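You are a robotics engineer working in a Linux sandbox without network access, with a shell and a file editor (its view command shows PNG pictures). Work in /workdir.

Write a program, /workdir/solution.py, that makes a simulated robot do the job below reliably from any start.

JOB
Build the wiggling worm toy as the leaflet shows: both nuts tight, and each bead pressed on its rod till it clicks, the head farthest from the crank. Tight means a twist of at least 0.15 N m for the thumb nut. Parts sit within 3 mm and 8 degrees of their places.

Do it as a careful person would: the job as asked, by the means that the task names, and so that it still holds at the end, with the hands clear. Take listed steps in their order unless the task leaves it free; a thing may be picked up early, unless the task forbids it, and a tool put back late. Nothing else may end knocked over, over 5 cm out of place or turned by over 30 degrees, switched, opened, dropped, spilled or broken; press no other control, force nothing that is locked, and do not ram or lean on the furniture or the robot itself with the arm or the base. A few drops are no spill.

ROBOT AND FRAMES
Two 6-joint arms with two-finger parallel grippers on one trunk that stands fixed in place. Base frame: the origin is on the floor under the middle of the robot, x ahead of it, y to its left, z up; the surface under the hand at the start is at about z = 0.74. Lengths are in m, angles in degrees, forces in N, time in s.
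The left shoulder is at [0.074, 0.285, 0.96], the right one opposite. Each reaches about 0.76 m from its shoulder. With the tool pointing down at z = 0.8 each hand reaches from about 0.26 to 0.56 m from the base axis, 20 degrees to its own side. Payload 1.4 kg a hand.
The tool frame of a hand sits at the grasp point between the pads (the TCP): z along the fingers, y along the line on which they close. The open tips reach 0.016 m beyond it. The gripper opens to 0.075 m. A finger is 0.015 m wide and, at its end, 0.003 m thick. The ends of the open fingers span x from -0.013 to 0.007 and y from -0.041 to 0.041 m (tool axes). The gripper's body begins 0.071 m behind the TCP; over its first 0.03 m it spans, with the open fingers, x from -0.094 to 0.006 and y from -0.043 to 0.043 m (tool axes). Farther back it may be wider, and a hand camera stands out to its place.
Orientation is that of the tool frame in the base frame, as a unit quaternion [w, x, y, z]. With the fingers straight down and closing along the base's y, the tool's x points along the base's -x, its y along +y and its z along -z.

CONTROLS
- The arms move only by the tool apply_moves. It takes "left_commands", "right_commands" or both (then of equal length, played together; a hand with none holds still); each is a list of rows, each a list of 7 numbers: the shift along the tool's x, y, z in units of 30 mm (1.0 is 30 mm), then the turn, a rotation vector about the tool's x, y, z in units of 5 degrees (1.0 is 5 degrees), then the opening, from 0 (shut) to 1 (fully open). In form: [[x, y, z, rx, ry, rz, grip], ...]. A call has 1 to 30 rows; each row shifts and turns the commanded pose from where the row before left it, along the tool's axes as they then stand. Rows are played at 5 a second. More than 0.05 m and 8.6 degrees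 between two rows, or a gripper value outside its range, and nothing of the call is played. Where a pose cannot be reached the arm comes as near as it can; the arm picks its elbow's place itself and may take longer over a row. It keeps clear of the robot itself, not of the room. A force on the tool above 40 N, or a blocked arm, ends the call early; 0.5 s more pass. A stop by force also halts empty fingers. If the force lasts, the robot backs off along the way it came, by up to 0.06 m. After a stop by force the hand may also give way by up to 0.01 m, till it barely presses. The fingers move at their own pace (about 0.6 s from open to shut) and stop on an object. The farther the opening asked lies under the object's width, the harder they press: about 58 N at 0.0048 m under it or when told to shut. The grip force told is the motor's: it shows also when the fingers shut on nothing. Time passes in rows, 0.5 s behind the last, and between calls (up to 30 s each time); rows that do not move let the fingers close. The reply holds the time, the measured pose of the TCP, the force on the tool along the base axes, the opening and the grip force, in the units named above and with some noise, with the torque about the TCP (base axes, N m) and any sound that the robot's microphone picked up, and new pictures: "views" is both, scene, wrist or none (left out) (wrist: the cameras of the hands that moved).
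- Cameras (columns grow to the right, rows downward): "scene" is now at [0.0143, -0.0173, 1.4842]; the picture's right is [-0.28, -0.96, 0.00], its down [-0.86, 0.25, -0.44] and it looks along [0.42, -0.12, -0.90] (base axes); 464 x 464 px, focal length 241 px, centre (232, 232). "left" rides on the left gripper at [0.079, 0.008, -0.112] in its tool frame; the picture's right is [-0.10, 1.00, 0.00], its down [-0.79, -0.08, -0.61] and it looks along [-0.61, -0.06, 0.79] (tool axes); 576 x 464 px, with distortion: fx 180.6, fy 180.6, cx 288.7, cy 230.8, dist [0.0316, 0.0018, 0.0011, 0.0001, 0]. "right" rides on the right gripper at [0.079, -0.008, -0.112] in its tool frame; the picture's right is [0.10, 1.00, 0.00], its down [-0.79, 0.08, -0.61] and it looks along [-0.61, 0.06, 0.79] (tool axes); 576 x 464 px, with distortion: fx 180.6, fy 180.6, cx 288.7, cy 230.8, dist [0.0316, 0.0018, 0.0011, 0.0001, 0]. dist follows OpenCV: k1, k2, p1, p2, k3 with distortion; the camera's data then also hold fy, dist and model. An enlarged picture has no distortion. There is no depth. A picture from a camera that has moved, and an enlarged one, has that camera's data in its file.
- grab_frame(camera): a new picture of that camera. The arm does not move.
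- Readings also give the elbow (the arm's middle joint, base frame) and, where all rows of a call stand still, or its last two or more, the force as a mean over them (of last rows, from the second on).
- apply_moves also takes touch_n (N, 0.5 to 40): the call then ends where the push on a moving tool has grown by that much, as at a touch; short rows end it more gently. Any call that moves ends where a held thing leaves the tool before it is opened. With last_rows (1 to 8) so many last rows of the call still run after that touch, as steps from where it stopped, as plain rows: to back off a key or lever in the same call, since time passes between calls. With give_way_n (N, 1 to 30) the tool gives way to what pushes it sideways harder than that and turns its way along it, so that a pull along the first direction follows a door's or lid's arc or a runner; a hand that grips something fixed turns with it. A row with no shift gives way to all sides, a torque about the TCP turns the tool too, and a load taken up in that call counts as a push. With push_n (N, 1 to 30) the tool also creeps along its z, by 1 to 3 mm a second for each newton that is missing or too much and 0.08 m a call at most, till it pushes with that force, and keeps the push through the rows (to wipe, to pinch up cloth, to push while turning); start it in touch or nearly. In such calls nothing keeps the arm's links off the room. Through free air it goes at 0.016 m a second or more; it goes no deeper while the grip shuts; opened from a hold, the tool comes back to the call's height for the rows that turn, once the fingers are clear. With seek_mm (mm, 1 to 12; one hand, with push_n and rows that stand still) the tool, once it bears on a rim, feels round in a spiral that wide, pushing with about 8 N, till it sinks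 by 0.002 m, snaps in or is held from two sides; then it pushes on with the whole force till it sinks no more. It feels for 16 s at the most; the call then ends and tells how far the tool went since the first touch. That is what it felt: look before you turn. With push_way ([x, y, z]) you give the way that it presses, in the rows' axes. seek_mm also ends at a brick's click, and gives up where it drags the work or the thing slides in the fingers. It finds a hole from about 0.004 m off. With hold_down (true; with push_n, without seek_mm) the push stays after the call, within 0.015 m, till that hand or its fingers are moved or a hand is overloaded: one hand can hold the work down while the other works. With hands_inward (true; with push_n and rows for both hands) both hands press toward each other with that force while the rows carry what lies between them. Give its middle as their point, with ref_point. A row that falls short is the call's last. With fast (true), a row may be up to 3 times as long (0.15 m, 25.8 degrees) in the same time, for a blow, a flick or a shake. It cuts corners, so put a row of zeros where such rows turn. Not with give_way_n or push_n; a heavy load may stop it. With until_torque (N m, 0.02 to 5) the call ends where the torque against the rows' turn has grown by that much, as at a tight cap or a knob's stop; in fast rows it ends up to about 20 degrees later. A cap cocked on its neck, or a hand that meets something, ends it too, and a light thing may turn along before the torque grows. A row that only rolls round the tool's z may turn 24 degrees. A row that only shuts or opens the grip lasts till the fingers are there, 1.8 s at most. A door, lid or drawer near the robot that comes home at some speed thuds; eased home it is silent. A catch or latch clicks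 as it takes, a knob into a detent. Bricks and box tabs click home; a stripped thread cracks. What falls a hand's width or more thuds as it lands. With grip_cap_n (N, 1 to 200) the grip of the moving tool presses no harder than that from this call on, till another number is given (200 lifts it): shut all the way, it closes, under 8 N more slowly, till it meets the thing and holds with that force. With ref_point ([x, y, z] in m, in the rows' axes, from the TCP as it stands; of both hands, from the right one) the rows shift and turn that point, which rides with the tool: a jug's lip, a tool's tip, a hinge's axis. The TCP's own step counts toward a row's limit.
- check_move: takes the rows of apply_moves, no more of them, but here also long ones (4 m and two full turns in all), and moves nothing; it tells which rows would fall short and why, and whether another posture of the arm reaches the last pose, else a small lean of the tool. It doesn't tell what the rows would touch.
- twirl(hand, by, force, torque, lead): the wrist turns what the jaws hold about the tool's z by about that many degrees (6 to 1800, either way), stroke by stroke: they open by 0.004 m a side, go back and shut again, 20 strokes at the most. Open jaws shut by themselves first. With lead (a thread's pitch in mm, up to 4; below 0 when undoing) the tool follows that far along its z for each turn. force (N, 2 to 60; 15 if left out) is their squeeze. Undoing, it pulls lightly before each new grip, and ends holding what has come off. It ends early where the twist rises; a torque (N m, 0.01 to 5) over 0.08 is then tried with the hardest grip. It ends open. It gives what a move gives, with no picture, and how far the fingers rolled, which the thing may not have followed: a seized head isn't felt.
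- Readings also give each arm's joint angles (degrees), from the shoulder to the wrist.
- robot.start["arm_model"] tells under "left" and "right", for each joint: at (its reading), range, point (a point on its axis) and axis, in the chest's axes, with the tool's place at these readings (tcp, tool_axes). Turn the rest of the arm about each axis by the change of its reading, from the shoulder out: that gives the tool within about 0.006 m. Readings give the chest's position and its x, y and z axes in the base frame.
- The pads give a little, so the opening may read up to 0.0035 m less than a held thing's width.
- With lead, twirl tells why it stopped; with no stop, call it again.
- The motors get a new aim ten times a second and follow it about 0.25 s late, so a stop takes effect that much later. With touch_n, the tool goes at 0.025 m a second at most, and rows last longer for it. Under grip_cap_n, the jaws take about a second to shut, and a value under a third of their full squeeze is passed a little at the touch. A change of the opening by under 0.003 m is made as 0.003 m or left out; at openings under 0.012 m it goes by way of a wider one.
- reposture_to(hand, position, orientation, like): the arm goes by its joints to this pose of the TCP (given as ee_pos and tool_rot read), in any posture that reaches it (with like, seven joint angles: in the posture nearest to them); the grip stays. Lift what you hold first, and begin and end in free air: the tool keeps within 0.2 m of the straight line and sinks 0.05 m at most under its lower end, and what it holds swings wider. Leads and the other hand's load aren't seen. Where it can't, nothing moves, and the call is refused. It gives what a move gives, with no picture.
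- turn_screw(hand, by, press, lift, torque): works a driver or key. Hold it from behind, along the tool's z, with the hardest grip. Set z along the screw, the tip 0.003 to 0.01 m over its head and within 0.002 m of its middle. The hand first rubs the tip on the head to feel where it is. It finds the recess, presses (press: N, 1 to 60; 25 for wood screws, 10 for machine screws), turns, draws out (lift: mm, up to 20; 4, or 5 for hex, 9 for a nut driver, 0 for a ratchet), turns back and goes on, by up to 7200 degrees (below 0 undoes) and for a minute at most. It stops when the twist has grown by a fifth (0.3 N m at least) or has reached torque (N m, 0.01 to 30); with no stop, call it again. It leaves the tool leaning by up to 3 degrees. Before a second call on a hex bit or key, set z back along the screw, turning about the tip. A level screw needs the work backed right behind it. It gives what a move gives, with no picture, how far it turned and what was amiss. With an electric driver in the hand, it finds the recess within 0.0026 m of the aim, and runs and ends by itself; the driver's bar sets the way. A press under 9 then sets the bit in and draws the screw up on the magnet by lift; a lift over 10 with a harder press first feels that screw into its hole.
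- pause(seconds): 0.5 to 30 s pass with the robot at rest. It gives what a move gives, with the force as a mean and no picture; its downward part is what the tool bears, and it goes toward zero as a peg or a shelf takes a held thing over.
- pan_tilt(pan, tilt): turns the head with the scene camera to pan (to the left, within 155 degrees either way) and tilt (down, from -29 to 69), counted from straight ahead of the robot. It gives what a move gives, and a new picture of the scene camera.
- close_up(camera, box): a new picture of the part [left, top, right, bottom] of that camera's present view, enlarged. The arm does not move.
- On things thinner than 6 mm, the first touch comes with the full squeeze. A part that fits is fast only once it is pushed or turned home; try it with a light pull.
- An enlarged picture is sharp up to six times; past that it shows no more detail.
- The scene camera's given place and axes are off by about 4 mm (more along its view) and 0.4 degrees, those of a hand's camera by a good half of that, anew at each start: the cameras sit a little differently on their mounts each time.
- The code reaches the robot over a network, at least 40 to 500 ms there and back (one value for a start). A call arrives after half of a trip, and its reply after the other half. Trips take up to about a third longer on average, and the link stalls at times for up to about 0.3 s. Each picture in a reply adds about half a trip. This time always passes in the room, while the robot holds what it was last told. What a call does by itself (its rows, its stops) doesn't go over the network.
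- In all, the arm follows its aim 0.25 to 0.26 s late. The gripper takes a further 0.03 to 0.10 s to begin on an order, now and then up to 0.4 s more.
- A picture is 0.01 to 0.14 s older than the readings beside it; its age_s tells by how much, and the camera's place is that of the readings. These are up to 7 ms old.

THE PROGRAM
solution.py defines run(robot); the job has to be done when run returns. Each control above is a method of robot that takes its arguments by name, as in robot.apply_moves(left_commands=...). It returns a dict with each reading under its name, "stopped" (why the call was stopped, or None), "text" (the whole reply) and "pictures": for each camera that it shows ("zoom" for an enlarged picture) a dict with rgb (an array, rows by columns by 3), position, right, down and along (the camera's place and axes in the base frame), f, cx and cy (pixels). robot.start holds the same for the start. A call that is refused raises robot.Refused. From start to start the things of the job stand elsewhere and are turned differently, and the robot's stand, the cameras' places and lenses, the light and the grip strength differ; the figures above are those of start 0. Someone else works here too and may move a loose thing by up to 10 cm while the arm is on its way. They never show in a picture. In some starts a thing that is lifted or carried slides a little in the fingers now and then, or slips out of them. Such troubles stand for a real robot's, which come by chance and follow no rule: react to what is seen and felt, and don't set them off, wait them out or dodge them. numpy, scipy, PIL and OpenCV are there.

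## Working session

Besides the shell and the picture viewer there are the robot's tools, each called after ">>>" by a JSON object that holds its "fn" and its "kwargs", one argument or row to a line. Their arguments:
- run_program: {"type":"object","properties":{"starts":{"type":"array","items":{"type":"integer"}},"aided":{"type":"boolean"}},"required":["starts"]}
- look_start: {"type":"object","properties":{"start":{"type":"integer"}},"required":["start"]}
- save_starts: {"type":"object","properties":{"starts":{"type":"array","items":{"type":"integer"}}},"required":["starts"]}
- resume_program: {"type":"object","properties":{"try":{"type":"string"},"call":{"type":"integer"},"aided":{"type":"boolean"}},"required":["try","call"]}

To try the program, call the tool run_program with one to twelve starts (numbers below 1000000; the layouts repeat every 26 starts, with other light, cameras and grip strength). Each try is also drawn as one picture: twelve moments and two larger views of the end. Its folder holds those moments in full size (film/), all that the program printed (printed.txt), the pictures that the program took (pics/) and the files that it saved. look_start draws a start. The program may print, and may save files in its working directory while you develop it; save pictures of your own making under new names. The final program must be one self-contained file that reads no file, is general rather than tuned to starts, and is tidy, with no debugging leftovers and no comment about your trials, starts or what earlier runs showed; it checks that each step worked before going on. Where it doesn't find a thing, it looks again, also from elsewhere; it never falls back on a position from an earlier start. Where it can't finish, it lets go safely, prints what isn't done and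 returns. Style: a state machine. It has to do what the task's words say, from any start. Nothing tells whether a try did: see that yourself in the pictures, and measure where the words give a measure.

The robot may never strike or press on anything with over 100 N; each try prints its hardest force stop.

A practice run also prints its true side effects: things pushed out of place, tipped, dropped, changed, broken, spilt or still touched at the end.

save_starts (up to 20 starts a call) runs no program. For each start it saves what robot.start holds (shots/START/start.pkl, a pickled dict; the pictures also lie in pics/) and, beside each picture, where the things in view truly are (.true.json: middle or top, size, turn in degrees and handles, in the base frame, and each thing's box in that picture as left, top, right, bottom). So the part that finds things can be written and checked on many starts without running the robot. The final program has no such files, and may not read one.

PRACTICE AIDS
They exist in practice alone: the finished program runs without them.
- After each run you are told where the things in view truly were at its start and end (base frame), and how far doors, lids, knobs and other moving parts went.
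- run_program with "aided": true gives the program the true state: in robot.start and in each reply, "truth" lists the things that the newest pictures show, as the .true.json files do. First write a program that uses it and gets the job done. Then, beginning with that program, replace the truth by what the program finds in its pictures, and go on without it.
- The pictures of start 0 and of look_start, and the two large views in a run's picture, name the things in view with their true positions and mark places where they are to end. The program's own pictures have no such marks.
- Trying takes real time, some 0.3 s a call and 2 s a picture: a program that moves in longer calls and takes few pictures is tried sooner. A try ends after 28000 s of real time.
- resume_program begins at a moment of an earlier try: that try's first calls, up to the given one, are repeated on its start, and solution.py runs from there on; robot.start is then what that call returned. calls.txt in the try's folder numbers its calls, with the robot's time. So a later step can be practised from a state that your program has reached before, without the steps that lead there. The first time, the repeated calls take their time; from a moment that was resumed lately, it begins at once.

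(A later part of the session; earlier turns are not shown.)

```bash
cd /workdir && tools/l1 047_start263 660 2000 " look | toy |placed|seen" 160 | cut -c1-5000; echo; tools/l1 047_start272 865 2000 " look | toy |placed|seen" 160 | cut -c1-5000
```

```text
660 TAKE ; 665 gripped 6.6 [0.46 -0.28 0.31] 53.6; 668 in hand [-0.65 0. 0.96] [-0.08 -0.71 -43.97] [0.46 0.46 -0.96] 0.922 94 0.922; 669 DROP ('rod', 5) [-89.32 266.41 126.99]; 674 TROUBLE Slipped('the part has slipped from the fingers'); 674 RECOVER ; 674 slipped at [-80.25 266.81 153.15]; 680 CHOOSE [('rod', 5)]; 680 SEARCH ; 689 find rod [0.13 0.24 0.19 0.74 0.68 0.94 0.91 0.9]; 692 find rod [0.26 0.54 0.31 0.7 0.9 0.89 0.88 0.8]; 692 missing []; 692 CHOOSE [('rod', 5)]; 692 APPROACH ; 693 plan right 0.46 at [-80.41 266.55 42.5] [51. 54. 65. 27. 91. 4.] pitch [34. 0.02] ; 699 find rod [0.09 0.04 0.13 0.96 0.94 0.89 0.87 0.85]; 699 CHOOSE [('rod', 5)]; 699 SEARCH ; 710 find rod [0.11 0.21 0.23 0.75 0.68 0.94 0.91 0.9]; 712 find rod [0.26 0.7 0.38 0.74 1. 0.87 0. 0.74]; 712 missing []; 712 CHOOSE [('rod', 5)]; 712 APPROACH ; 713 plan right 0.454 at [-32.28 216.52 42.5] [44. 53. 66. 26. 87. -3.] pitch [34. 0.03] ; 717 find rod [0.09 0.04 0.13 0.96 0.92 0.94 0.83 0.69]; 717 CHOOSE [('rod', 5)]; 717 APPROACH ; 717 plan right 0.458 at [-80.12 265.67 42.5] [52. 54. 65. 27. 91. 4.] pitch [34. 0.02] ; 721 find rod [0.13 0.06 0.2 0.93 0.94 0.89 0.83 0.87]; 721 CHOOSE [('rod', 5)]; 721 SEARCH ; 732 find rod [0.11 0.23 0.2 0.75 0.68 0.94 0.92 0.91]; 734 find rod [0.26 0.54 0.37 0.67 0.89 0.85 0. 0.81]; 734 missing []; 734 CHOOSE [('rod', 5)]; 734 APPROACH ; 735 plan right 0.454 at [-32.31 216.55 42.5] [44. 53. 66. 26. 87. -3.] pitch [34. -0.03] ; 739 find rod [0.09 0.04 0.07 0.94 0.92 0.91 0.74 0.65]; 739 CHOOSE [('rod', 5)];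 739 APPROACH ; 739 plan right 0.459 at [-80.58 266.3 42.5] [52. 54. 65. 27. 91. 4.] pitch [34. 0.05] ; 743 find rod [0.11 0.06 0.11 0.91 0.96 0.85 0.93 0.83]; 743 CHOOSE [('rod', 5)]; 743 SEARCH ; 754 find rod [0.13 0.27 0.23 0.76 0.65 0.94 0.92 0.87]; 756 find rod [0.24 0.33 0.26 0.93 0.81 0.88 0.97 0.85]; 758 find rod [0.19 0.59 0.2 0.69 0.83 0.94 0.79 0.87]; 758 missing []; 758 CHOOSE [('rod', 5)]; 758 APPROACH ; 759 plan right 0.457 at [-80.88 265.63 42.5] [52. 54. 66. 27. 91. 4.] pitch [34. -0.22] ; 764 find rod [0.09 0.06 0.15 0.88 0.94 0.85 0.87 0.85]; 764 CHOOSE [('rod', 5)]; 764 SEARCH ; 775 find rod [0.08 0.23 0.25 0.74 0.68 0.94 0.92 0.87]; 777 find rod [0.2 0.28 0.17 0.89 0.89 0.74 0.94 0.]; 779 find rod [0.2 0.22 0.19 0.86 0.8 1. 1. 0.]; 781 find rod [0.22 0.13 1. 0.89 0.94 0. 0.93 0.]; 781 missing []; 781 CHOOSE [('rod', 5)]; 781 APPROACH ; 782 plan right 0.454 at [-32.27 216.78 42.5] [44. 53. 66. 26. 87. -3.] pitch [34. -0.] ; 786 TAKE ; 792 gripped 0.0 [0.67 0.4 1.23] 40.9; 792 TROUBLE Hindered("the fingers don't hold the part as they should"); 792 RECOVER ; 796 CHOOSE [('rod', 5)]; 796 APPROACH ; 796 plan right 0.688 at [-30.17 264.71 42.5] [48. 57. 62. 21. 89. 0.] pitch [40. -0.15] ; 801 TAKE ; 806 gripped 6.6 [0.62 -0.25 -0.61] 54.3; 809 in hand [-0.93 0.03 0.43] [0.01 -0.63 -38.43] [0.63 0.68 -0.43] 1.0 99 1.0; 809 INSERT ; 813 in hand [-0.72 0.08 0.82] [-0.09 -0.16 -14.17] [0.6 0.74 -0.89] 0.855 118 0.862; 817 hover [0.05 -0.01 32.1]; 818 miss [1.04 -0.02 28.12] entry 29.151; 820 miss [-0.28 0.29 27.31] entry 29.151; 821 miss [1.82 0.37 25.56] entry 29.151; 822 miss [1.67 0.52 18.61] entry 29.151; 823 miss [2.11 0.67 2.77] entry 29.151; 824 miss [2.09 1.05 -0.64] entry 29.151; 824 miss [2.09 1.05 -0.64] entry 29.151; 827 in hand [1.87 -0.05 -0.9] [-0.28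 0.83 -30.94] [-1.32 -1.39 0.97] 0.897 52 0.897; 827 miss [-0.55 0.06 0.36] entry 29.151; 827 RELEASE ; 832 CHOOSE [('rod', 5)]; 832 CHOOSE [('rod', 4)]; 832 APPROACH ; 832 plan right 0.732 at [17.63 214.99 42.5] [42. 58. 59. 23. 96. 8.] pitch [40. 0.11] ; 836 TAKE ; 843 gripped 6.6 [0.1 0.14 1.47] 54.0; 846 in hand [-0.36 0.08 0.08] [0.02 -0.17 -65.39] [0.27 0.25 -0.08] 0.933 97 0.933; 846 INSERT ; 850 in hand [-1.23 0.1 0.94] [-0.17 0.07 -5.53] [1.4 0.94 -0.44] 0.821 115 0.863; 855 hover [-0.58 -0.7 38.01]; 856 miss [0.82 0.77 33.81] entry 35.151; 858 miss [0.86 0.33 32.6] entry 35.151; 859 miss [1.2 0.7 26.71] entry 35.151; 860 miss [1.25 1.16 10.66] entry 35.151; 861 miss [1.21 0.74 -1.98] entry 35.151; 861 miss [1.21 0.74 -1.98] entry 35.151; 864 in hand [-0.16 0.08 -0.59] [-0. -0.01 -8.22] [0.19 0.22 0.68] 0.861 31 0.829; 864 miss [1.85 0.77 -1.] entry 35.151; 864 RELEASE ; 869 CHOOSE [('rod', 4)]; 869 CHOOSE [('rod', 3)]; 869 APPROACH ; 870 plan left 0.599 at [67.55 212.85 42.5] [21. 42. 90. 7. 93. 8.] pitch [40. -0.04] ; 874 TAKE ; 882 gripped 6.8 [-0.57 0.72 1.49] 54.7; 885 in hand [-0.08 -0.07 -1.1] [-0.08 0.32 -3.57] [0.06 -0.09 1.11] 0.898 88 0.898; 885 INSERT ; 889 in hand [1.06 0.08 -0.89] [0.23 0.43 5.56] [-1.5 0.54 1.17] 0.879 116 0.863; 892 hover [-0.58 0.48 39.34]; 893 miss [0.2 0.3 38.24] entry 38.0; 895 miss [-0.02 0.1 38.12] entry 38.0; 896 miss [-1. -0.32 33.38] entry 38.0; 897 miss [-0.5 0.75 21.6] entry 38.0; 898 miss [-0.88 -0.24 5.25] entry 38.0; 899 miss [0.17 0.05 0.73] entry 38.0; 899 miss [0.17 0.05 0.73] entry 38.0; 902 in hand [0.12 -0.08 0.69] [0.24 0.01 -4.53] [-0.29 0.03 -1.83] 0.742 23 0.7

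866 TAKE ; 872 gripped 6.7 [0.42 -0.44 0.21] 57.5; 875 in hand [-0.28 0.06 -0.7] [-0.1 0.19 0.98] [0.28 -0.01 0.7] 0.776 76 0.776; 876 DROP ('rod', 0) [-48.78 216.01 159.67]; 877 TEXT heard: thud; 881 TROUBLE Slipped('the part has slipped from the fingers'); 881 RECOVER ; 881 slipped at [-42.67 207.67 179.88]; 887 CHOOSE [('rod', 0)]; 887 SEARCH ; 896 find rod [0.05 0.14 0.44 0.2 0.21 0.26 0.17 0.11]; 896 missing []; 896 CHOOSE [('rod', 0)]; 896 APPROACH ; 896 plan left 0.336 at [-33.11 211.06 42.5] [19. 30. 107. 17. 91. 3.] pitch [28. 0.2] ; 901 find rod [0.15 0.19 0.11 0.24 0.13 0.19 0.4 0.04]; 901 CHOOSE [('rod', 0)]; 901 APPROACH ; 901 plan left 0.364 at [66.67 209.83 42.5] [16. 49. 73. 31. 90. -1.] pitch [28. 0.] ; 905 find rod [0. 0. 0.05 0. 0.11 0.09 0.06 0.04]; 905 CHOOSE [('rod', 0)]; 905 SEARCH ; 915 find rod [0.05 0.14 0.18 0.18 0.19 0.25 0.14 0.12]; 918 find rod [0. 0. 0.15 0.09 0.35 0.24 0.11 0.13]; 918 missing []; 918 CHOOSE [('rod', 0)]; 918 APPROACH ; 918 plan left 0.329 at [16.53 210.45 42.5] [17. 38. 92. 23. 90. 1.] pitch [28. -0.02] ; 923 find rod [0.03 0. 0.17 0.13 0.15 0.11 0.06 0.02]; 923 CHOOSE [('rod', 0)]; 923 SEARCH ; 933 find rod [0.06 0.14 0.17 0.17 0.18 0.26 0.16 0.12]; 936 find rod [0. 0. 0.15 0.15 0.33 0.19 0.07 0.09]; 938 find rod [0. 0. 0. 0. 0.03 0.12 0.11 0.06]; 940 find rod [0. 0. 0. 0. 0. 0. 0. 0.]; 944 find rod [0. 0. 0. 0. 0. 0. 0. 0.]; 946 find rod [0. 0. 0. 0. 0. 0. 0. 0.]; 948 find rod [0. 0. 0. 0. 0. 0. 0. 0.]; 950 find rod [0. 0. 0. 0. 0. 0. 0. 0.]; 952 find rod [0. 0. 0. 0. 0. 0. 0. 0.]; 954 find rod [0. 0. 0. 0. 0. 0. 0. 0.]; 956 find rod [0. 0. 0. 0. 0. 0. 0. 0.]; 958 find rod [0.13 0.06 0.28 0.11 0.28 0.17 0. 0.13]; 961 find rod [0.3 0.48 0.22 0.28 0.3 0.34 0. 0.06]; 961 missing []; 961 CHOOSE [('rod', 0)]; 961 APPROACH ; 961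 plan left 0.358 at [-83.85 261. 42.5] [14. 18. 124. 12. 89. -2.] pitch [28. 0.13] ; 966 find rod [0.35 0.26 0.16 0.19 0.15 0.27 0.07 0.]; 966 CHOOSE [('rod', 0)]; 966 APPROACH ; 966 plan left 0.352 at [-83.21 211.42 42.5] [22. 21. 120. 13. 93. 5.] pitch [28. -0.03] ; 970 find rod [0.2 0.11 0.25 0.46 0.67 0.24 0. 0.04]; 970 CHOOSE [('rod', 0)]; 970 APPROACH ; 970 plan left 0.329 at [16.6 210.37 42.5] [17. 38. 92. 23. 90. 1.] pitch [28. 0.01] ; 974 find rod [0.06 0. 0.11 0.15 0.13 0.17 0.06 0.04]; 974 CHOOSE [('rod', 0)]; 974 APPROACH ; 974 plan left 0.339 at [-32.56 258.48 42.5] [13. 27. 110. 16. 89. -3.] pitch [28. -0.15] ; 978 find rod [0.13 0.07 0.28 0.11 0.23 0.15 0.07 0.2]; 978 CHOOSE [('rod', 0)]; 978 SEARCH ; 988 find rod [0.06 0.13 0.14 0.16 0.21 0.24 0.17 0.12]; 991 find rod [0. 0.14 0.2 0.28 0.31 0.17 0.13 0.09]; 993 find rod [0.3 0.43 0.24 0.52 0.17 0.24 0.12 0.07]; 993 missing []; 993 CHOOSE [('rod', 0)]; 993 APPROACH ; 993 plan left 0.34 at [-32.85 260.66 42.5] [12. 27. 110. 16. 88. -3.] pitch [28. 0.11] ; 998 find rod [0.22 0.09 0.28 0.17 0.12 0.19 0.06 0.07]; 998 CHOOSE [('rod', 0)]; 998 APPROACH ; 998 plan left 0.357 at [-83.15 260.2 42.5] [15. 18. 124. 12. 89. -2.] pitch [28. 0.06] ; 1002 find rod [0.22 0.19 0.14 0.2 0.07 0.5 0.07 0.]; 1002 CHOOSE [('rod', 0)]; 1002 APPROACH ; 1002 plan left 0.332 at [17.22 258.32 42.5] [11. 36. 95. 22. 88. -5.] pitch [28. 0.01] ; 1006 find rod [0.14 0. 0.19 0.07 0.07 0.2 0.23 0.06]; 1006 CHOOSE [('rod', 0)]; 1006 SEARCH ; 1016 find rod [0.06 0.19 0.16 0.14 0.21 0.31 0.12 0.12]; 1019 find rod [0. 0. 0.11 0.15 0.15 0.31 0.13 0.09]; 1021 find rod [0. 0. 0. 0. 0.14 0.06 0.11 0.13]; 1023 find rod [0. 0. 0. 0. 0. 0. 0.11 0.12]; 1026 find rod [0. 0. 0. 0. 0. 0. 0. 0.]; 1028 find rod [0. 0. 0. 0. 0. 0. 0. 0.]; 1030 find rod [0.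 0. 0. 0. 0. 0. 0. 0.]; 1032 find rod [0. 0. 0. 0. 0. 0. 0. 0.]; 1034 find rod [0. 0. 0. 0. 0. 0. 0. 0.]; 1036 find rod [0. 0. 0. 0. 0. 0. 0. 0.]; 1038 find rod [0. 0. 0. 0. 0. 0. 0. 0.]; 1040 find rod [0.21 0.09 0.24 0.12 0.17 0. 0.07 0.1]; 1043 find rod [0.22 0.26 0.17 0.2 0.17 0.62 0.1 0.]; 1043 missing []; 1043 CHOOSE [('rod', 0)]; 1043 APPROACH ; 1043 plan left 0.332 at [17.32 258.78 42.5] [11. 36. 96. 22. 88. -5.] pitch [28. -0.] ; 1048 find rod [0.2 0. 0.11 0.15 0.09 0.15 0.12 0.06]; 1048 CHOOSE [('rod', 0)]; 1048 SEARCH ; 1058 find rod [0.07 0.17 0.18 0.19 0.19 0.27 0.17 0.14]; 1061 find rod [0. 0. 0.15 0.15 0.35 0.2 0.06 0.15]; 1061 missing []; 1061 CHOOSE [('rod', 0)]; 1061 APPROACH ; 1061 plan left 0.329 at [16.34 210.5 42.5] [17. 38. 92. 23. 91. 1.] pitch [28. -0.11] ; 1066 find rod [0.04 0. 0.11 0.11 0.15 0.15 0.05 0.04]; 1066 CHOOSE [('rod', 0)]; 1066 SEARCH ; 1076 find rod [0.07 0.14 0.13 0.18 0.16 0.24 0.16 0.15]; 1079 find rod [0. 0. 0.17 0.13 0.31 0.22 0.06 0.11]; 1081 find rod [0. 0. 0. 0. 0.07 0.16 0.11 0.06]; 1083 find rod [0. 0. 0. 0. 0. 0. 0. 0.]; 1086 find rod [0. 0. 0. 0. 0. 0. 0. 0.]; 1088 find rod [0. 0. 0. 0. 0. 0. 0. 0.]; 1090 find rod [0. 0. 0. 0. 0. 0. 0. 0.]; 1092 find rod [0. 0. 0. 0. 0. 0. 0. 0.]; 1094 find rod [0. 0. 0. 0. 0. 0. 0. 0.]; 1096 find rod [0. 0. 0. 0. 0. 0. 0. 0.]; 1098 find rod [0. 0. 0. 0. 0. 0. 0. 0.]; 1100 find rod [0.2 0.0
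```

```bash
cd /workdir && grep -l "held thing left" runs/0{27,28,34,37,39,40,41,43,47}_*/log.txt 2>/dev/null; echo; grep -H -B3 "held thing left" runs/0{27,28,34,37,39,40,41,43,47}_*/log.txt 2>/dev/null | grep -v " look " | cut -c1-170; echo; grep -l "slipped" runs/046_*/printed.txt; ls -d runs/0{27,28,34,37,39,40,41,43,46,47}_* | wc -l
```

```text
runs/028_start78/log.txt
runs/028_start79/log.txt
runs/028_start82/log.txt
runs/028_start84/log.txt
runs/028_start87/log.txt
runs/028_start92/log.txt
runs/028_start94/log.txt
runs/028_start95/log.txt
runs/034_start107/log.txt
runs/034_start111/log.txt
runs/034_start113/log.txt
runs/034_start114/log.txt
runs/034_start115/log.txt
runs/034_start123/log.txt
runs/034_start124/log.txt
runs/034_start126/log.txt
runs/034_start127/log.txt
runs/034_start128/log.txt
runs/037_start131/log.txt
runs/037_start132/log.txt
runs/037_start134/log.txt
runs/037_start136/log.txt
runs/037_start138/log.txt
runs/037_start142/log.txt
runs/037_start143/log.txt
runs/037_start146/log.txt
runs/037_start147/log.txt
runs/037_start151/log.txt
runs/037_start155/log.txt
runs/039_start156/log.txt
runs/039_start157/log.txt
runs/039_start158/log.txt
runs/039_start160/log.txt
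runs/039_start161/log.txt
runs/039_start162/log.txt
runs/039_start164/log.txt
runs/039_start165/log.txt
runs/039_start172/log.txt
runs/039_start173/log.txt
runs/039_start174/log.txt
runs/039_start181/log.txt
runs/040_start185/log.txt
runs/040_start189/log.txt
runs/040_start192/log.txt
runs/040_start193/log.txt
runs/040_start194/log.txt
runs/040_start195/log.txt
runs/040_start196/log.txt
runs/040_start197/log.txt
runs/040_start201/log.txt
runs/040_start202/log.txt
runs/040_start203/log.txt
runs/040_start204/log.txt
runs/041_start209/log.txt
runs/041_start210/log.txt
runs/041_start212/log.txt
runs/041_start214/log.txt
runs/041_start216/log.txt
runs/041_start217/log.txt
runs/041_start224/log.txt
runs/041_start225/log.txt
runs/041_start226/log.txt
runs/041_start231/log.txt
runs/041_start232/log.txt
runs/043_start130/log.txt
runs/043_start131/log.txt
runs/043_start208/log.txt
runs/043_start216/log.txt
runs/043_start234/log.txt
runs/043_start236/log.txt
runs/043_start243/log.txt
runs/043_start247/log.txt
runs/043_start252/log.txt
runs/043_start259/log.txt
runs/047_start262/log.txt
runs/047_start264/log.txt
runs/047_start265/log.txt
runs/047_start266/log.txt
runs/047_start267/log.txt
runs/047_start268/log.txt
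runs/047_start269/log.txt
runs/047_start270/log.txt
runs/047_start271/log.txt
runs/047_start273/log.txt

runs/028_start78/log.txt-[790 1491]    placed grey 3 [ 2.5  -0.21  1.95] 0.0
runs/028_start78/log.txt-[799 1509]    TEXT heard: snap
runs/028_start78/log.txt-[799 1509]    pressed 14 [ 0.65 -2.86  6.32] [-0.7  2.5 12.1] 20.7 snap
runs/028_start78/log.txt:[800 1511]    TEXT stopped in row 5 (left hand): the held thing left the tool; the commanded pose is now the measured one
--
runs/028_start78/log.txt-[1042 1872]    placed blue 6 [-0.17  0.34  2.13] 0.0
runs/028_start78/log.txt-[1048 1884]    TEXT heard: snap
runs/028_start78/log.txt-[1048 1884]    pressed 12 [-1.89 -2.57  4.5 ] [1.5 0.7 9.4] 20.5 snap
runs/028_start78/log.txt:[1049 1886]    TEXT stopped in row 5 (right hand): the held thing left the tool; the commanded pose is now the measured one
--
runs/028_start79/log.txt-[762 1229]    placed grey 1 [-1.57  0.93  1.85] 0.0
runs/028_start79/log.txt-[767 1238]    TEXT heard: snap
runs/028_start79/log.txt-[767 1238]    pressed 10 [-1.06  1.34  4.51] [-0.2  0.6  8.6] 20.6 snap
runs/028_start79/log.txt:[768 1240]    TEXT stopped in row 5 (right hand): the held thing left the tool; the commanded pose is now the measured one
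--
runs/028_start79/log.txt-[810 1286]    placed grey 3 [0.13 0.89 1.48] 0.0
runs/028_start79/log.txt-[816 1295]    TEXT heard: snap
runs/028_start79/log.txt-[816 1295]    pressed 10 [-1.6   1.43  4.39] [-6.3 -4.2  6.9] 20.3 snap
runs/028_start79/log.txt:[817 1297]    TEXT stopped in row 5 (right hand): the held thing left the tool; the commanded pose is now the measured one
--
runs/028_start79/log.txt-[857 1341]    toy bar [-0.08 -0.04] 0.016 0.587 252
runs/028_start79/log.txt-[858 1341]    seen grey [ 0.64  0.2  -0.51] [0. 0. 0.] 0.792 141 sw 1.201
runs/028_start79/log.txt-[858 1341]    placed grey 5 [0.45 1.75 1.28] 0.0
runs/028_start79/log.txt:[863 1349]    TEXT heard: snap | stopped in row 3 (right hand): the held thing left the tool; the commanded pose is now the measured one
--
runs/028_start79/log.txt-[907 1394]    placed grey 7 [0.47 2.54 1.41] 0.0
runs/028_start79/log.txt-[913 1404]    TEXT heard: snap
runs/028_start79/log.txt-[913 1404]    pressed 12 [-1.03 -0.42  4.91] [ 2.2 -1.  11.5] 20.6 snap
runs/028_start79/log.txt:[914 1406]    TEXT stopped in row 5 (right hand): the held thing left the tool; the commanded pose is now the measured one
--
runs/028_start79/log.txt-[971 1467]    toy bar [0.12 0.01] 0.11 0.611 168
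runs/028_start79/log.txt-[972 1467]    seen blue [ 0.19 -0.3   0.19] [0. 0. 0.] 0.744 128 sw 0.398
runs/028_start79/log.txt-[972 1467]    placed blue 2 [0.31 1.66 1.92] 0.0
runs/028_start79/log.txt:[977 1476]    TEXT heard: snap | stopped in row 3 (right hand): the held thing left the tool; the commanded pose is now the measured one
--
runs/028_start79/log.txt-[1076 1592]    placed blue 6 [-0.34  0.78  1.83] 0.0
runs/028_start79/log.txt-[1082 1600]    TEXT heard: snap
runs/028_start79/log.txt-[1082 1600]    pressed 8 [ 0.33 -0.36  4.72] [-5.7 -2.3  6.3] 20.3 snap
runs/028_start79/log.txt:[1083 1603]    TEXT stopped in row 5 (right hand): the held thing left the tool; the commanded pose is now the measured one
--
runs/028_start82/log.txt-[740 986]    placed grey 1 [-0.52  0.31  2.37] 0.0
runs/028_start82/log.txt-[749 997]    TEXT heard: snap
runs/028_start82/log.txt-[749 997]    pressed 14 [2.42 0.72 7.87] [-2.  -0.8 11.9] 20.3 snap
runs/028_start82/log.txt:[750 999]    TEXT stopped in row 5 (left hand): the held thing left the tool; the commanded pose is now the measured one
--
runs/028_start82/log.txt-[842 1084]    placed grey 3 [-1.38  3.16  2.21] 0.0
runs/028_start82/log.txt-[848 1091]    TEXT heard: snap
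runs/028_start82/log.txt-[848 1091]    pressed 8 [-0.2  -1.95  6.2 ] [-3.9  2.7  6.7] 20.7 snap
runs/028_start82/log.txt:[850 1094]    TEXT stopped in row 3 (left hand): the held thing left the tool; the commanded pose is now the measured one
--
runs/028_start82/log.txt-[905 1146]    placed grey 5 [2.02 0.75 1.3 ] 0.0
runs/028_start82/log.txt-[912 1154]    TEXT heard: snap
runs/028_start82/log.txt-[912 1154]    pressed 10 [-0.91  0.19  4.44] [0.8 0.3 9.7] 20.3 snap
runs/028_start82/log.txt:[913 1156]    TEXT stopped in row 5 (right hand): the held thing left the tool; the commanded pose is now the measured one
--
runs/028_start82/log.txt-[955 1191]    placed grey 7 [-0.07  0.61  1.82] 0.0
runs/028_start82/log.txt-[964 1202]    TEXT heard: snap
runs/028_start82/log.txt-[964 1202]    pressed 14 [0.35 2.19 4.54] [-1.4 -0.8 11.9] 20.7 snap
runs/028_start82/log.txt:[965 1204]    TEXT stopped in row 5 (right hand): the held thing left the tool; the commanded pose is now the measured one
--
runs/028_start82/log.txt-[1058 1301]    placed blue 4 [-2.68  0.63  0.8 ] 0.0
runs/028_start82/log.txt-[1065 1309]    TEXT heard: snap
runs/028_start82/log.txt-[1065 1309]    pressed 10 [1.16 5.56 4.44] [-3.3 -2.6  8.2] 21.1 snap
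runs/028_start82/log.txt:[1067 1312]    TEXT stopped in row 3 (right hand): the held thing left the tool; the commanded pose is now the measured one
--
runs/028_start82/log.txt-[1162 1436]    placed blue 6 [0.38 1.35 1.78] 0.0
runs/028_start82/log.txt-[1167 1442]    TEXT heard: snap
runs/028_start82/log.txt-[1167 1442]    pressed 10 [-1.1  -1.31  4.48] [ 1.   1.1 10.8] 20.7 snap
runs/028_start82/log.txt:[1168 1444]    TEXT stopped in row 5 (right hand): the held thing left the tool; the commanded pose is now the measured one
--
runs/028_start82/log.txt-[1243 1535]    placed head 0 [-0.29  1.82  1.25] 0.0
runs/028_start82/log.txt-[1253 1546]    TEXT heard: snap
runs/028_start82/log.txt-[1253 1546]    pressed 16 [0.81 1.22 6.23] [-2.5 -0.8 13.7] 21.1 snap
runs/028_start82/log.txt:[1255 1549]    TEXT stopped in row 3 (left hand): the held thing left the tool; the commanded pose is now the measured one
--
runs/028_start84/log.txt-[766 1313]    placed grey 1 [-0.04  0.48  1.75] 0.0
runs/028_start84/log.txt-[775 1328]    TEXT heard: snap
runs/028_start84/log.txt-[775 1328]    pressed 16 [1.39 4.39 7.22] [-0.6 -0.4 16. ] 21.1 snap
runs/028_start84/log.txt:[776 1330]    TEXT stopped in row 5 (right hand): the held thing left the tool; the commanded pose is now the measured one
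--
runs/028_start84/log.txt-[816 1380]    placed grey 3 [3.93 1.88 0.88] 0.0
runs/028_start84/log.txt-[823 1392]    TEXT heard: snap
runs/028_start84/log.txt-[823 1392]    pressed 10 [-1.17  0.49  5.31] [0.7 0.2 8.4] 20.5 snap
runs/028_start84/log.txt:[824 1394]    TEXT stopped in row 5 (right hand): the held thing left the tool; the commanded pose is now the measured one
--
runs/028_start84/log.txt-[969 1576]    placed blue 2 [1.06 2.14 1.2 ] 0.0
runs/028_start84/log.txt-[975 1587]    TEXT heard: snap
runs/028_start84/log.txt-[975 1587]    pressed 10 [0.34 2.28 4.51] [0.5 0.9 9.2] 20.5 snap
runs/028_start84/log.txt:[976 1589]    TEXT stopped in row 5 (right hand): the held thing left the tool; the commanded pose is now the measured one
--
runs/028_start84/log.txt-[1021 1646]    placed blue 4 [1.42 2.65 1.77] 0.0
runs/028_start84/log.txt-[1029 1660]    TEXT heard: snap
runs/028_start84/log.txt-[1029 1660]    pressed 12 [-0.11 -0.81  6.17] [-6.9 -2.6  8.6] 20.8 snap
runs/028_start84/log.txt:[1030 1661]    TEXT stopped in row 5 (right hand): the held thing left the tool; the commanded pose is now the measured one
--
runs/028_start84/log.txt-[1105 1752]    placed blue 6 [-0.02 -0.47  2.27] 0.0
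runs/028_start84/log.txt-[1109 1760]    TEXT heard: snap
runs/028_start84/log.txt-[1109 1760]    pressed 8 [ 0.13 -0.56  4.5 ] [-0.4  0.5  6.9] 20.5 snap
runs/028_start84/log.txt:[1110 1762]    TEXT stopped in row 5 (right hand): the held thing left the tool; the commanded pose is now the measured one
--
runs/028_start84/log.txt-[1257 2027]    placed head 0 [ 1.5  -0.7   1.46] 0.0
runs/028_start84/log.txt-[1264 2039]    TEXT heard: snap
runs/028_start84/log.txt-[1264 2039]    pressed 10 [2.2  1.96 4.43] [-6.9 -4.3  6.7] 20.5 snap
runs/028_start84/log.txt:[1265 2041]    TEXT stopped in row 5 (right hand): the held thing left the tool; the commanded pose is now the measured one
--
runs/028_start87/log.txt-[817 1178]    placed grey 1 [-2.    2.53  1.55] 0.0
runs/028_start87/log.txt-[823 1187]    TEXT heard: snap
runs/028_start87/log.txt-[823 1187]    pressed 12 [-1.67  5.93  6.43] [-1.  -1.3 12. ] 20.7 snap
runs/028_start87/log.txt:[824 1189]    TEXT stopped in row 5 (right hand): the held thing left the tool; the commanded pose is now the measured one
--
runs/028_start87/log.txt-[868 1232]    placed grey 3 [1.1  0.02 1.92] 0.0
runs/028_start87/log.txt-[874 1240]    TEXT heard: snap
runs/028_start87/log.txt-[874 1240]    pressed 10 [0.17 3.22 5.49] [-0.9 -0.3  9. ] 20.5 snap
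runs/028_start87/log.txt:[876 1244]    TEXT stopped in row 3 (right hand): the held thing left the tool; the commanded pose is now the measured one
--
runs/028_start87/log.txt-[1034 1443]    placed grey 5 [ 0.08 -1.25  1.67] 0.0
runs/028_start87/log.txt-[1041 1452]    TEXT heard: snap
runs/028_start87/log.txt-[1041 1452]    pressed 10 [0.09 3.2  5.17] [-3.5 -1.5  7.8] 20.9 snap
runs/028_start87/log.txt:[1043 1455]    TEXT stopped in row 3 (right hand): the held thing left the tool; the commanded pose is now the measured one
--
runs/028_start87/log.txt-[1186 1664]    placed grey 7 [ 0.14 -0.05  1.61] 0.0
runs/028_start87/log.txt-[1194 1675]    TEXT heard: snap
runs/028_start87/log.txt-[1194 1675]    pressed 14 [-0.8   1.22  7.76] [ 2.9  1.  13.1] 20.9 snap
runs/028_start87/log.txt:[1196 1678]    TEXT stopped in row 3 (right hand): the held thing left the tool; the commanded pose is now the measured one
--
runs/028_start87/log.txt-[1240 1720]    placed blue 2 [0.55 1.84 1.52] 0.0
runs/028_start87/log.txt-[1246 1728]    TEXT heard: snap
runs/028_start87/log.txt-[1246 1728]    pressed 10 [-1.19  3.89  5.34] [-2.2 -1.  10. ] 20.5 snap
runs/028_start87/log.txt:[1247 1730]    TEXT stopped in row 5 (right hand): the held thing left the tool; the commanded pose is now the measured one
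--
runs/028_start87/log.txt-[1431 2029]    placed blue 4 [0.65 0.56 2.82] 0.0
runs/028_start87/log.txt-[1439 2039]    TEXT heard: snap
runs/028_start87/log.txt-[1439 2039]    pressed 12 [ 2.25 -7.1   7.91] [-4.3 -1.2 10.2] 20.9 snap
runs/028_start87/log.txt:[1440 2042]    TEXT stopped in row 5 (right hand): the held thing left the tool; the commanded pose is now the measured one
--
runs/028_start92/log.txt-[851 1242]    placed grey 3 [0.79 0.42 2.23] 0.0
runs/028_start92/log.txt-[861 1256]    TEXT heard: snap
runs/028_start92/log.txt-[861 1256]    pressed 16 [0.32 0.76 5.48] [ 4.   1.4 13.7] 21.0 snap
runs/028_start92/log.txt:[862 1258]    TEXT stopped in row 5 (right hand): the held thing left the tool; the commanded pose is now the measured one
--
runs/028_start92/log.txt-[902 1298]    placed grey 5 [3.97 2.83 2.18] 0.0
runs/028_start92/log.txt-[909 1308]    TEXT heard: snap
runs/028_start92/log.txt-[909 1308]    pressed 12 [-0.53  1.55  4.61] [-1.   0.4 10.3] 20.8 snap
runs/028_start92/log.txt:[911 1311]    TEXT stopped in row 3 (right hand): the held thing left the tool; the commanded pose is now the measured one
--
runs/028_start92/log.txt-[972 1382]    placed grey 7 [ 0.83 -1.69  1.56] 0.0
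runs/028_start92/log.txt-[979 1392]    TEXT heard: snap
runs/028_start92/log.txt-[979 1392]    pressed 14 [-1.57 -3.43  5.58] [ 2.2 -0.4 11.2] 20.8 snap
runs/028_start92/log.txt:[980 1394]    TEXT stopped in row 5 (right hand): the held thing left the tool; the commanded pose is now the measured one
--
runs/028_start92/log.txt-[1021 1437]    placed blue 2 [0.72 3.07 1.83] 0.0
runs/028_start92/log.txt-[1029 1448]    TEXT heard: snap
runs/028_start92/log.txt-[1029 1448]    pressed 16 [-1.46 -1.    6.42] [-0.3  0.  14.9] 21.0 snap
runs/028_start92/log.txt:[1030 1450]    TEXT stopped in row 5 (right hand): the held thing left the tool; the commanded pose is now the measured one
--
runs/028_start92/log.txt-[1072 1496]    placed blue 4 [-0.13  1.85  1.63] 0.0
runs/028_start92/log.txt-[1080 1507]    TEXT heard: snap
runs/028_start92/log.txt-[1080 1507]    pressed 14 [2.28 5.26 6.49] [-0.7 -0.3 10.8] 21.0 snap
runs/028_start92/log.txt:[1081 1510]    TEXT stopped in row 5 (right hand): the held thing left the tool; the commanded pose is now the measured one
--
runs/028_start92/log.txt-[1123 1556]    placed blue 6 [0.69 0.13 2.09] 0.0
runs/028_start92/log.txt-[1129 1564]    TEXT heard: snap
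runs/028_start92/log.txt-[1129 1564]    pressed 12 [1.43 2.31 4.74] [-2.8 -0.6 11.8] 20.5 snap
runs/028_start92/log.txt:[1130 1566]    TEXT stopped in row 5 (right hand): the held thing left the tool; the commanded pose is now the measured one
--
runs/028_start92/log.txt-[1175 1614]    placed head 0 [ 1.19 -1.84  2.13] 0.0
runs/028_start92/log.txt-[1181 1624]    TEXT heard: snap
runs/028_start92/log.txt-[1181 1624]    pressed 12 [0.88 0.1  5.3 ] [ 1.3  1.3 11.5] 20.5 snap
< truncated lines 254-2423 >
...stopped in row 3 (right hand): the held thing left the tool; the commanded pose is now the measured one
--
runs/047_start265/log.txt-[1126 1640]    placed blue 4 [1.35 1.11 1.74] 0.0
runs/047_start265/log.txt-[1137 1657]    TEXT heard: snap
runs/047_start265/log.txt-[1137 1657]    pressed 18 [ 4.63  7.08 10.63] [-1.5  1.  14.7] 21.8 snap
runs/047_start265/log.txt:[1138 1659]    TEXT stopped in row 5 (right hand): the held thing left the tool; the commanded pose is now the measured one
--
runs/047_start265/log.txt-[1263 1828]    placed head 0 [-1.5   0.    2.23] 0.0
runs/047_start265/log.txt-[1271 1840]    TEXT heard: snap
runs/047_start265/log.txt-[1271 1840]    pressed 14 [-0.19  1.08  5.6 ] [ 1.7 -1.  13. ] 20.7 snap
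runs/047_start265/log.txt:[1273 1844]    TEXT stopped in row 3 (left hand): the held thing left the tool; the commanded pose is now the measured one
--
runs/047_start266/log.txt-[1082 1416]    placed grey 7 [-1.32  0.07  1.74] 0.0
runs/047_start266/log.txt-[1089 1426]    TEXT heard: snap
runs/047_start266/log.txt-[1089 1426]    pressed 12 [3.34 0.32 5.44] [ 1.7 -0.7 10.5] 20.5 snap
runs/047_start266/log.txt:[1091 1429]    TEXT stopped in row 3 (right hand): the held thing left the tool; the commanded pose is now the measured one
--
runs/047_start266/log.txt-[1134 1471]    placed blue 2 [-0.48  1.14  1.4 ] 0.0
runs/047_start266/log.txt-[1139 1478]    TEXT heard: snap
runs/047_start266/log.txt-[1139 1478]    pressed 10 [2.34 3.2  5.51] [-3.7 -1.6  8.1] 20.9 snap
runs/047_start266/log.txt:[1140 1480]    TEXT stopped in row 5 (right hand): the held thing left the tool; the commanded pose is now the measured one
--
runs/047_start266/log.txt-[1185 1527]    placed blue 4 [-0.18  0.74  1.68] 0.0
runs/047_start266/log.txt-[1193 1538]    TEXT heard: snap
runs/047_start266/log.txt-[1193 1538]    pressed 16 [ 0.53 -0.73  8.11] [-2.  -0.6 13. ] 20.9 snap
runs/047_start266/log.txt:[1194 1540]    TEXT stopped in row 5 (right hand): the held thing left the tool; the commanded pose is now the measured one
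--
runs/047_start266/log.txt-[1254 1601]    placed blue 6 [-2.03 -1.07  2.43] 0.0
runs/047_start266/log.txt-[1263 1613]    TEXT heard: snap
runs/047_start266/log.txt-[1263 1613]    pressed 16 [-0.1   0.54  8.38] [-1.6 -2.  13.8] 21.2 snap
runs/047_start266/log.txt:[1264 1615]    TEXT stopped in row 5 (right hand): the held thing left the tool; the commanded pose is now the measured one
--
runs/047_start266/log.txt-[1377 1765]    placed head 0 [-0.85  0.07  1.31] 0.0
runs/047_start266/log.txt-[1386 1777]    TEXT heard: snap
runs/047_start266/log.txt-[1386 1777]    pressed 14 [ 1.09 -3.75  7.92] [ 1.  -0.1 14.3] 20.9 snap
runs/047_start266/log.txt:[1388 1780]    TEXT stopped in row 1 (left hand): the held thing left the tool; the commanded pose is now the measured one
--
runs/047_start267/log.txt-[919 1274]    placed grey 1 [0.48 1.08 1.83] 0.0
runs/047_start267/log.txt-[927 1285]    TEXT heard: snap
runs/047_start267/log.txt-[927 1285]    pressed 16 [1.71 2.2  6.21] [-2.   0.3 14.3] 20.7 snap
runs/047_start267/log.txt:[928 1286]    TEXT stopped in row 5 (left hand): the held thing left the tool; the commanded pose is now the measured one
--
runs/047_start267/log.txt-[972 1332]    placed grey 3 [1.24 0.03 1.55] 0.0
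runs/047_start267/log.txt-[977 1339]    TEXT heard: snap
runs/047_start267/log.txt-[977 1339]    pressed 10 [-0.48  0.84  4.58] [-1.4 -0.7  7.9] 20.5 snap
runs/047_start267/log.txt:[978 1341]    TEXT stopped in row 5 (right hand): the held thing left the tool; the commanded pose is now the measured one
--
runs/047_start267/log.txt-[1022 1383]    placed grey 5 [0.4  2.75 1.83] 0.0
runs/047_start267/log.txt-[1029 1392]    TEXT heard: snap
runs/047_start267/log.txt-[1029 1392]    pressed 14 [-1.43 -0.71  6.12] [ 2.1  0.4 12.7] 20.8 snap
runs/047_start267/log.txt:[1030 1394]    TEXT stopped in row 5 (right hand): the held thing left the tool; the commanded pose is now the measured one
--
runs/047_start267/log.txt-[1074 1433]    placed grey 7 [-0.3  -0.18  1.86] 0.0
runs/047_start267/log.txt-[1079 1440]    TEXT heard: snap
runs/047_start267/log.txt-[1079 1440]    pressed 10 [-0.94 -0.4   4.93] [-2.3 -0.9  9.2] 20.3 snap
runs/047_start267/log.txt:[1080 1442]    TEXT stopped in row 5 (right hand): the held thing left the tool; the commanded pose is now the measured one
--
runs/047_start267/log.txt-[1126 1487]    placed blue 2 [0.68 1.73 1.94] 0.0
runs/047_start267/log.txt-[1133 1497]    TEXT heard: snap
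runs/047_start267/log.txt-[1133 1497]    pressed 14 [-0.46  1.91  6.6 ] [-0.3  0.7 14. ] 20.8 snap
runs/047_start267/log.txt:[1134 1499]    TEXT stopped in row 5 (right hand): the held thing left the tool; the commanded pose is now the measured one
--
runs/047_start267/log.txt-[1179 1543]    placed blue 4 [2.05 0.5  1.71] 0.0
runs/047_start267/log.txt-[1187 1554]    TEXT heard: snap
runs/047_start267/log.txt-[1187 1554]    pressed 14 [-1.38  0.44  5.85] [-2.3 -1.1 11.8] 20.5 snap
runs/047_start267/log.txt:[1188 1556]    TEXT stopped in row 5 (right hand): the held thing left the tool; the commanded pose is now the measured one
--
runs/047_start267/log.txt-[1266 1665]    placed blue 6 [-1.77  0.39  2.01] 0.0
runs/047_start267/log.txt-[1274 1676]    TEXT heard: snap
runs/047_start267/log.txt-[1274 1676]    pressed 12 [-0.39  0.12  5.34] [-1.2 -0.8  9.4] 20.8 snap
runs/047_start267/log.txt:[1275 1678]    TEXT stopped in row 5 (right hand): the held thing left the tool; the commanded pose is now the measured one
--
runs/047_start267/log.txt-[1363 1792]    placed head 0 [-1.85  0.9   1.87] 0.0
runs/047_start267/log.txt-[1370 1802]    TEXT heard: snap
runs/047_start267/log.txt-[1370 1802]    pressed 14 [-0.41  0.69  5.5 ] [ 2.  -1.2 12.5] 20.5 snap
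runs/047_start267/log.txt:[1371 1803]    TEXT stopped in row 5 (left hand): the held thing left the tool; the commanded pose is now the measured one
--
runs/047_start268/log.txt-[931 1224]    placed grey 5 [-0.18  1.01  1.33] 0.0
runs/047_start268/log.txt-[938 1233]    TEXT heard: snap
runs/047_start268/log.txt-[938 1233]    pressed 14 [2.22 2.07 6.75] [ 0.   0.8 14.9] 20.8 snap
runs/047_start268/log.txt:[939 1235]    TEXT stopped in row 5 (right hand): the held thing left the tool; the commanded pose is now the measured one
--
runs/047_start268/log.txt-[1050 1355]    placed blue 2 [1.   1.45 2.34] 0.0
runs/047_start268/log.txt-[1056 1363]    TEXT heard: snap
runs/047_start268/log.txt-[1056 1363]    pressed 12 [0.66 6.01 6.19] [-2.6 -2.5 10.4] 20.8 snap
runs/047_start268/log.txt:[1057 1365]    TEXT stopped in row 5 (right hand): the held thing left the tool; the commanded pose is now the measured one
--
runs/047_start268/log.txt-[1099 1404]    placed blue 4 [1.28 1.8  1.77] 0.0
runs/047_start268/log.txt-[1108 1415]    TEXT heard: snap
runs/047_start268/log.txt-[1108 1415]    pressed 14 [-0.04  4.89  6.61] [-0.5 -0.9 13.2] 20.5 snap
runs/047_start268/log.txt:[1109 1417]    TEXT stopped in row 5 (right hand): the held thing left the tool; the commanded pose is now the measured one
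--
runs/047_start269/log.txt-[951 1438]    placed grey 1 [-2.77  1.8   2.93] 0.0
runs/047_start269/log.txt-[958 1450]    TEXT heard: snap
runs/047_start269/log.txt-[958 1450]    pressed 12 [ 1.2 -6.4  8.4] [-7.  -4.4 10.2] 20.9 snap
runs/047_start269/log.txt:[959 1452]    TEXT stopped in row 5 (right hand): the held thing left the tool; the commanded pose is now the measured one
--
runs/047_start269/log.txt-[1002 1502]    placed grey 3 [2.24 0.45 1.33] 0.0
runs/047_start269/log.txt-[1007 1511]    TEXT heard: snap
runs/047_start269/log.txt-[1007 1511]    pressed 10 [0.2  3.31 4.82] [ 2.2 -0.5  9.1] 20.4 snap
runs/047_start269/log.txt:[1008 1513]    TEXT stopped in row 5 (right hand): the held thing left the tool; the commanded pose is now the measured one
--
runs/047_start269/log.txt-[1152 1717]    placed grey 5 [1.97 2.28 1.7 ] 0.0
runs/047_start269/log.txt-[1159 1728]    TEXT heard: snap
runs/047_start269/log.txt-[1159 1728]    pressed 12 [0.5  0.93 7.03] [ 2.4  2.3 10.8] 20.7 snap
runs/047_start269/log.txt:[1160 1730]    TEXT stopped in row 5 (right hand): the held thing left the tool; the commanded pose is now the measured one
--
runs/047_start269/log.txt-[1242 1839]    placed grey 7 [ 0.23 -0.75  1.76] 0.0
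runs/047_start269/log.txt-[1249 1850]    TEXT heard: snap
runs/047_start269/log.txt-[1249 1850]    pressed 12 [1.9  3.01 6.79] [-2.5 -1.6 11.2] 20.7 snap
runs/047_start269/log.txt:[1250 1852]    TEXT stopped in row 5 (right hand): the held thing left the tool; the commanded pose is now the measured one
--
runs/047_start269/log.txt-[1294 1903]    placed blue 2 [-0.07  0.3   1.56] 0.0
runs/047_start269/log.txt-[1301 1915]    TEXT heard: snap
runs/047_start269/log.txt-[1301 1915]    pressed 10 [0.82 3.63 7.53] [ 1.1  0.9 11.9] 21.1 snap
runs/047_start269/log.txt:[1302 1917]    TEXT stopped in row 5 (right hand): the held thing left the tool; the commanded pose is now the measured one
--
runs/047_start269/log.txt-[1396 2075]    placed blue 4 [-0.17  0.09  1.85] 0.0
runs/047_start269/log.txt-[1405 2089]    TEXT heard: snap
runs/047_start269/log.txt-[1405 2089]    pressed 14 [0.53 2.84 8.74] [ 1.5  1.2 13.1] 21.0 snap
runs/047_start269/log.txt:[1406 2091]    TEXT stopped in row 5 (right hand): the held thing left the tool; the commanded pose is now the measured one
--
runs/047_start269/log.txt-[1460 2158]    placed blue 6 [-1.31 -0.12  1.61] 0.0
runs/047_start269/log.txt-[1465 2166]    TEXT heard: snap
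runs/047_start269/log.txt-[1465 2166]    pressed 10 [2.56 1.76 5.61] [-1.5 -0.6  7.8] 20.4 snap
runs/047_start269/log.txt:[1466 2168]    TEXT stopped in row 5 (right hand): the held thing left the tool; the commanded pose is now the measured one
--
runs/047_start269/log.txt-[1556 2315]    placed head 0 [0.7  0.43 1.95] 0.0
runs/047_start269/log.txt-[1563 2327]    TEXT heard: snap
runs/047_start269/log.txt-[1563 2327]    pressed 14 [ 0.04 -2.2   8.02] [ 1.2 -0.5 14. ] 21.1 snap
runs/047_start269/log.txt:[1564 2329]    TEXT stopped in row 5 (left hand): the held thing left the tool; the commanded pose is now the measured one
--
runs/047_start270/log.txt-[830 1344]    placed grey 1 [0.18 1.3  1.88] 0.0
runs/047_start270/log.txt-[838 1358]    TEXT heard: snap
runs/047_start270/log.txt-[838 1358]    pressed 14 [-0.6   1.07  4.76] [ 0.5  0.6 13.4] 20.7 snap
runs/047_start270/log.txt:[839 1361]    TEXT stopped in row 5 (right hand): the held thing left the tool; the commanded pose is now the measured one
--
runs/047_start270/log.txt-[950 1533]    placed grey 3 [1.25 1.38 1.64] 0.0
runs/047_start270/log.txt-[961 1551]    TEXT heard: snap
runs/047_start270/log.txt-[961 1551]    pressed 18 [-0.12  0.21  6.98] [-2.  -1.4 16.1] 21.1 snap
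runs/047_start270/log.txt:[962 1554]    TEXT stopped in row 5 (right hand): the held thing left the tool; the commanded pose is now the measured one
--
runs/047_start271/log.txt-[76 112]    in hand [ 0.3  -0.03  0.27] [ 0.03 -0.4  -0.13] [-0.02  0.3  -0.27] 0.871 257 0.871
runs/047_start271/log.txt-[76 112] INSERT 
runs/047_start271/log.txt:[77 115]    TEXT stopped in row 7 (left hand): the held thing left the tool; the commanded pose is now the measured one
--
runs/047_start271/log.txt-[1010 1432]    placed grey 5 [0.08 2.23 1.91] 0.0
runs/047_start271/log.txt-[1017 1443]    TEXT heard: snap
runs/047_start271/log.txt-[1017 1443]    pressed 14 [-0.95 -1.9   5.95] [-1.1 -0.5 11.8] 20.8 snap
runs/047_start271/log.txt:[1018 1445]    TEXT stopped in row 5 (right hand): the held thing left the tool; the commanded pose is now the measured one
--
runs/047_start271/log.txt-[1071 1507]    placed grey 7 [0.13 0.72 2.02] 0.0
runs/047_start271/log.txt-[1081 1522]    TEXT heard: snap
runs/047_start271/log.txt-[1081 1522]    pressed 18 [4.46 5.39 7.89] [-0.5 -0.5 15.1] 21.0 snap
runs/047_start271/log.txt:[1082 1524]    TEXT stopped in row 5 (right hand): the held thing left the tool; the commanded pose is now the measured one
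--
runs/047_start271/log.txt-[1298 1775]    placed head 0 [0.64 0.85 1.93] 0.0
runs/047_start271/log.txt-[1305 1785]    TEXT heard: snap
runs/047_start271/log.txt-[1305 1785]    pressed 14 [0.8  3.54 6.33] [ 0.9  1.8 14.7] 21.0 snap
runs/047_start271/log.txt:[1307 1788]    TEXT stopped in row 3 (right hand): the held thing left the tool; the commanded pose is now the measured one
--
runs/047_start271/log.txt-[1360 1836]    cams 6.267 0.896 86 [-0.23  0.16]
runs/047_start271/log.txt-[1360 1836]    pressed 19 [ 7.01 -3.59  7.1 ] [-0.8 -0.5 17.2] 21.4 
runs/047_start271/log.txt:[1362 1841]    TEXT stopped in row 3 (right hand): the held thing left the tool; the commanded pose is now the measured one
--
runs/047_start273/log.txt-[894 1178]    placed grey 3 [-0.27  1.18  2.72] 0.0
runs/047_start273/log.txt-[903 1189]    TEXT heard: snap
runs/047_start273/log.txt-[903 1189]    pressed 18 [ 0.15 -0.78  7.96] [-4.1  3.2 15.3] 21.1 snap
runs/047_start273/log.txt:[904 1191]    TEXT stopped in row 5 (left hand): the held thing left the tool; the commanded pose is now the measured one
--
runs/047_start273/log.txt-[951 1239]    placed grey 5 [1.   2.29 1.43] 0.0
runs/047_start273/log.txt-[958 1248]    TEXT heard: snap
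runs/047_start273/log.txt-[958 1248]    pressed 10 [0.06 5.31 5.77] [-2.8 -1.7  8.9] 20.6 snap
runs/047_start273/log.txt:[959 1250]    TEXT stopped in row 5 (right hand): the held thing left the tool; the commanded pose is now the measured one
--
runs/047_start273/log.txt-[1004 1292]    placed grey 7 [-0.2   0.84  1.87] 0.0
runs/047_start273/log.txt-[1012 1302]    TEXT heard: snap
runs/047_start273/log.txt-[1012 1302]    pressed 12 [-0.91  1.92  6.3 ] [ 3.2  2.6 13.1] 20.6 snap
runs/047_start273/log.txt:[1013 1304]    TEXT stopped in row 5 (right hand): the held thing left the tool; the commanded pose is now the measured one
--
runs/047_start273/log.txt-[1060 1355]    placed blue 2 [0.69 0.83 2.56] 0.0
runs/047_start273/log.txt-[1065 1362]    TEXT heard: snap
runs/047_start273/log.txt-[1065 1362]    pressed 10 [-0.75 -0.7   4.97] [ 2.5 -0.6 10. ] 20.5 snap
runs/047_start273/log.txt:[1067 1365]    TEXT stopped in row 3 (left hand): the held thing left the tool; the commanded pose is now the measured one
--
runs/047_start273/log.txt-[1142 1447]    placed blue 4 [-2.64  1.96  1.96] 0.0
runs/047_start273/log.txt-[1151 1459]    TEXT heard: snap
runs/047_start273/log.txt-[1151 1459]    pressed 14 [1.86 2.27 7.52] [-7.8  1.7 12.9] 20.6 snap
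runs/047_start273/log.txt:[1153 1462]    TEXT stopped in row 3 (left hand): the held thing left the tool; the commanded pose is now the measured one
--
runs/047_start273/log.txt-[1258 1584]    placed head 0 [-1.28 -0.16  2.33] 0.0
runs/047_start273/log.txt-[1268 1596]    TEXT heard: snap
runs/047_start273/log.txt-[1268 1596]    pressed 16 [-1.96 -1.5   7.02] [-6.1  0.9 15.2] 21.1 snap
runs/047_start273/log.txt:[1269 1598]    TEXT stopped in row 5 (left hand): the held thing left the tool; the commanded pose is now the measured one

120
```

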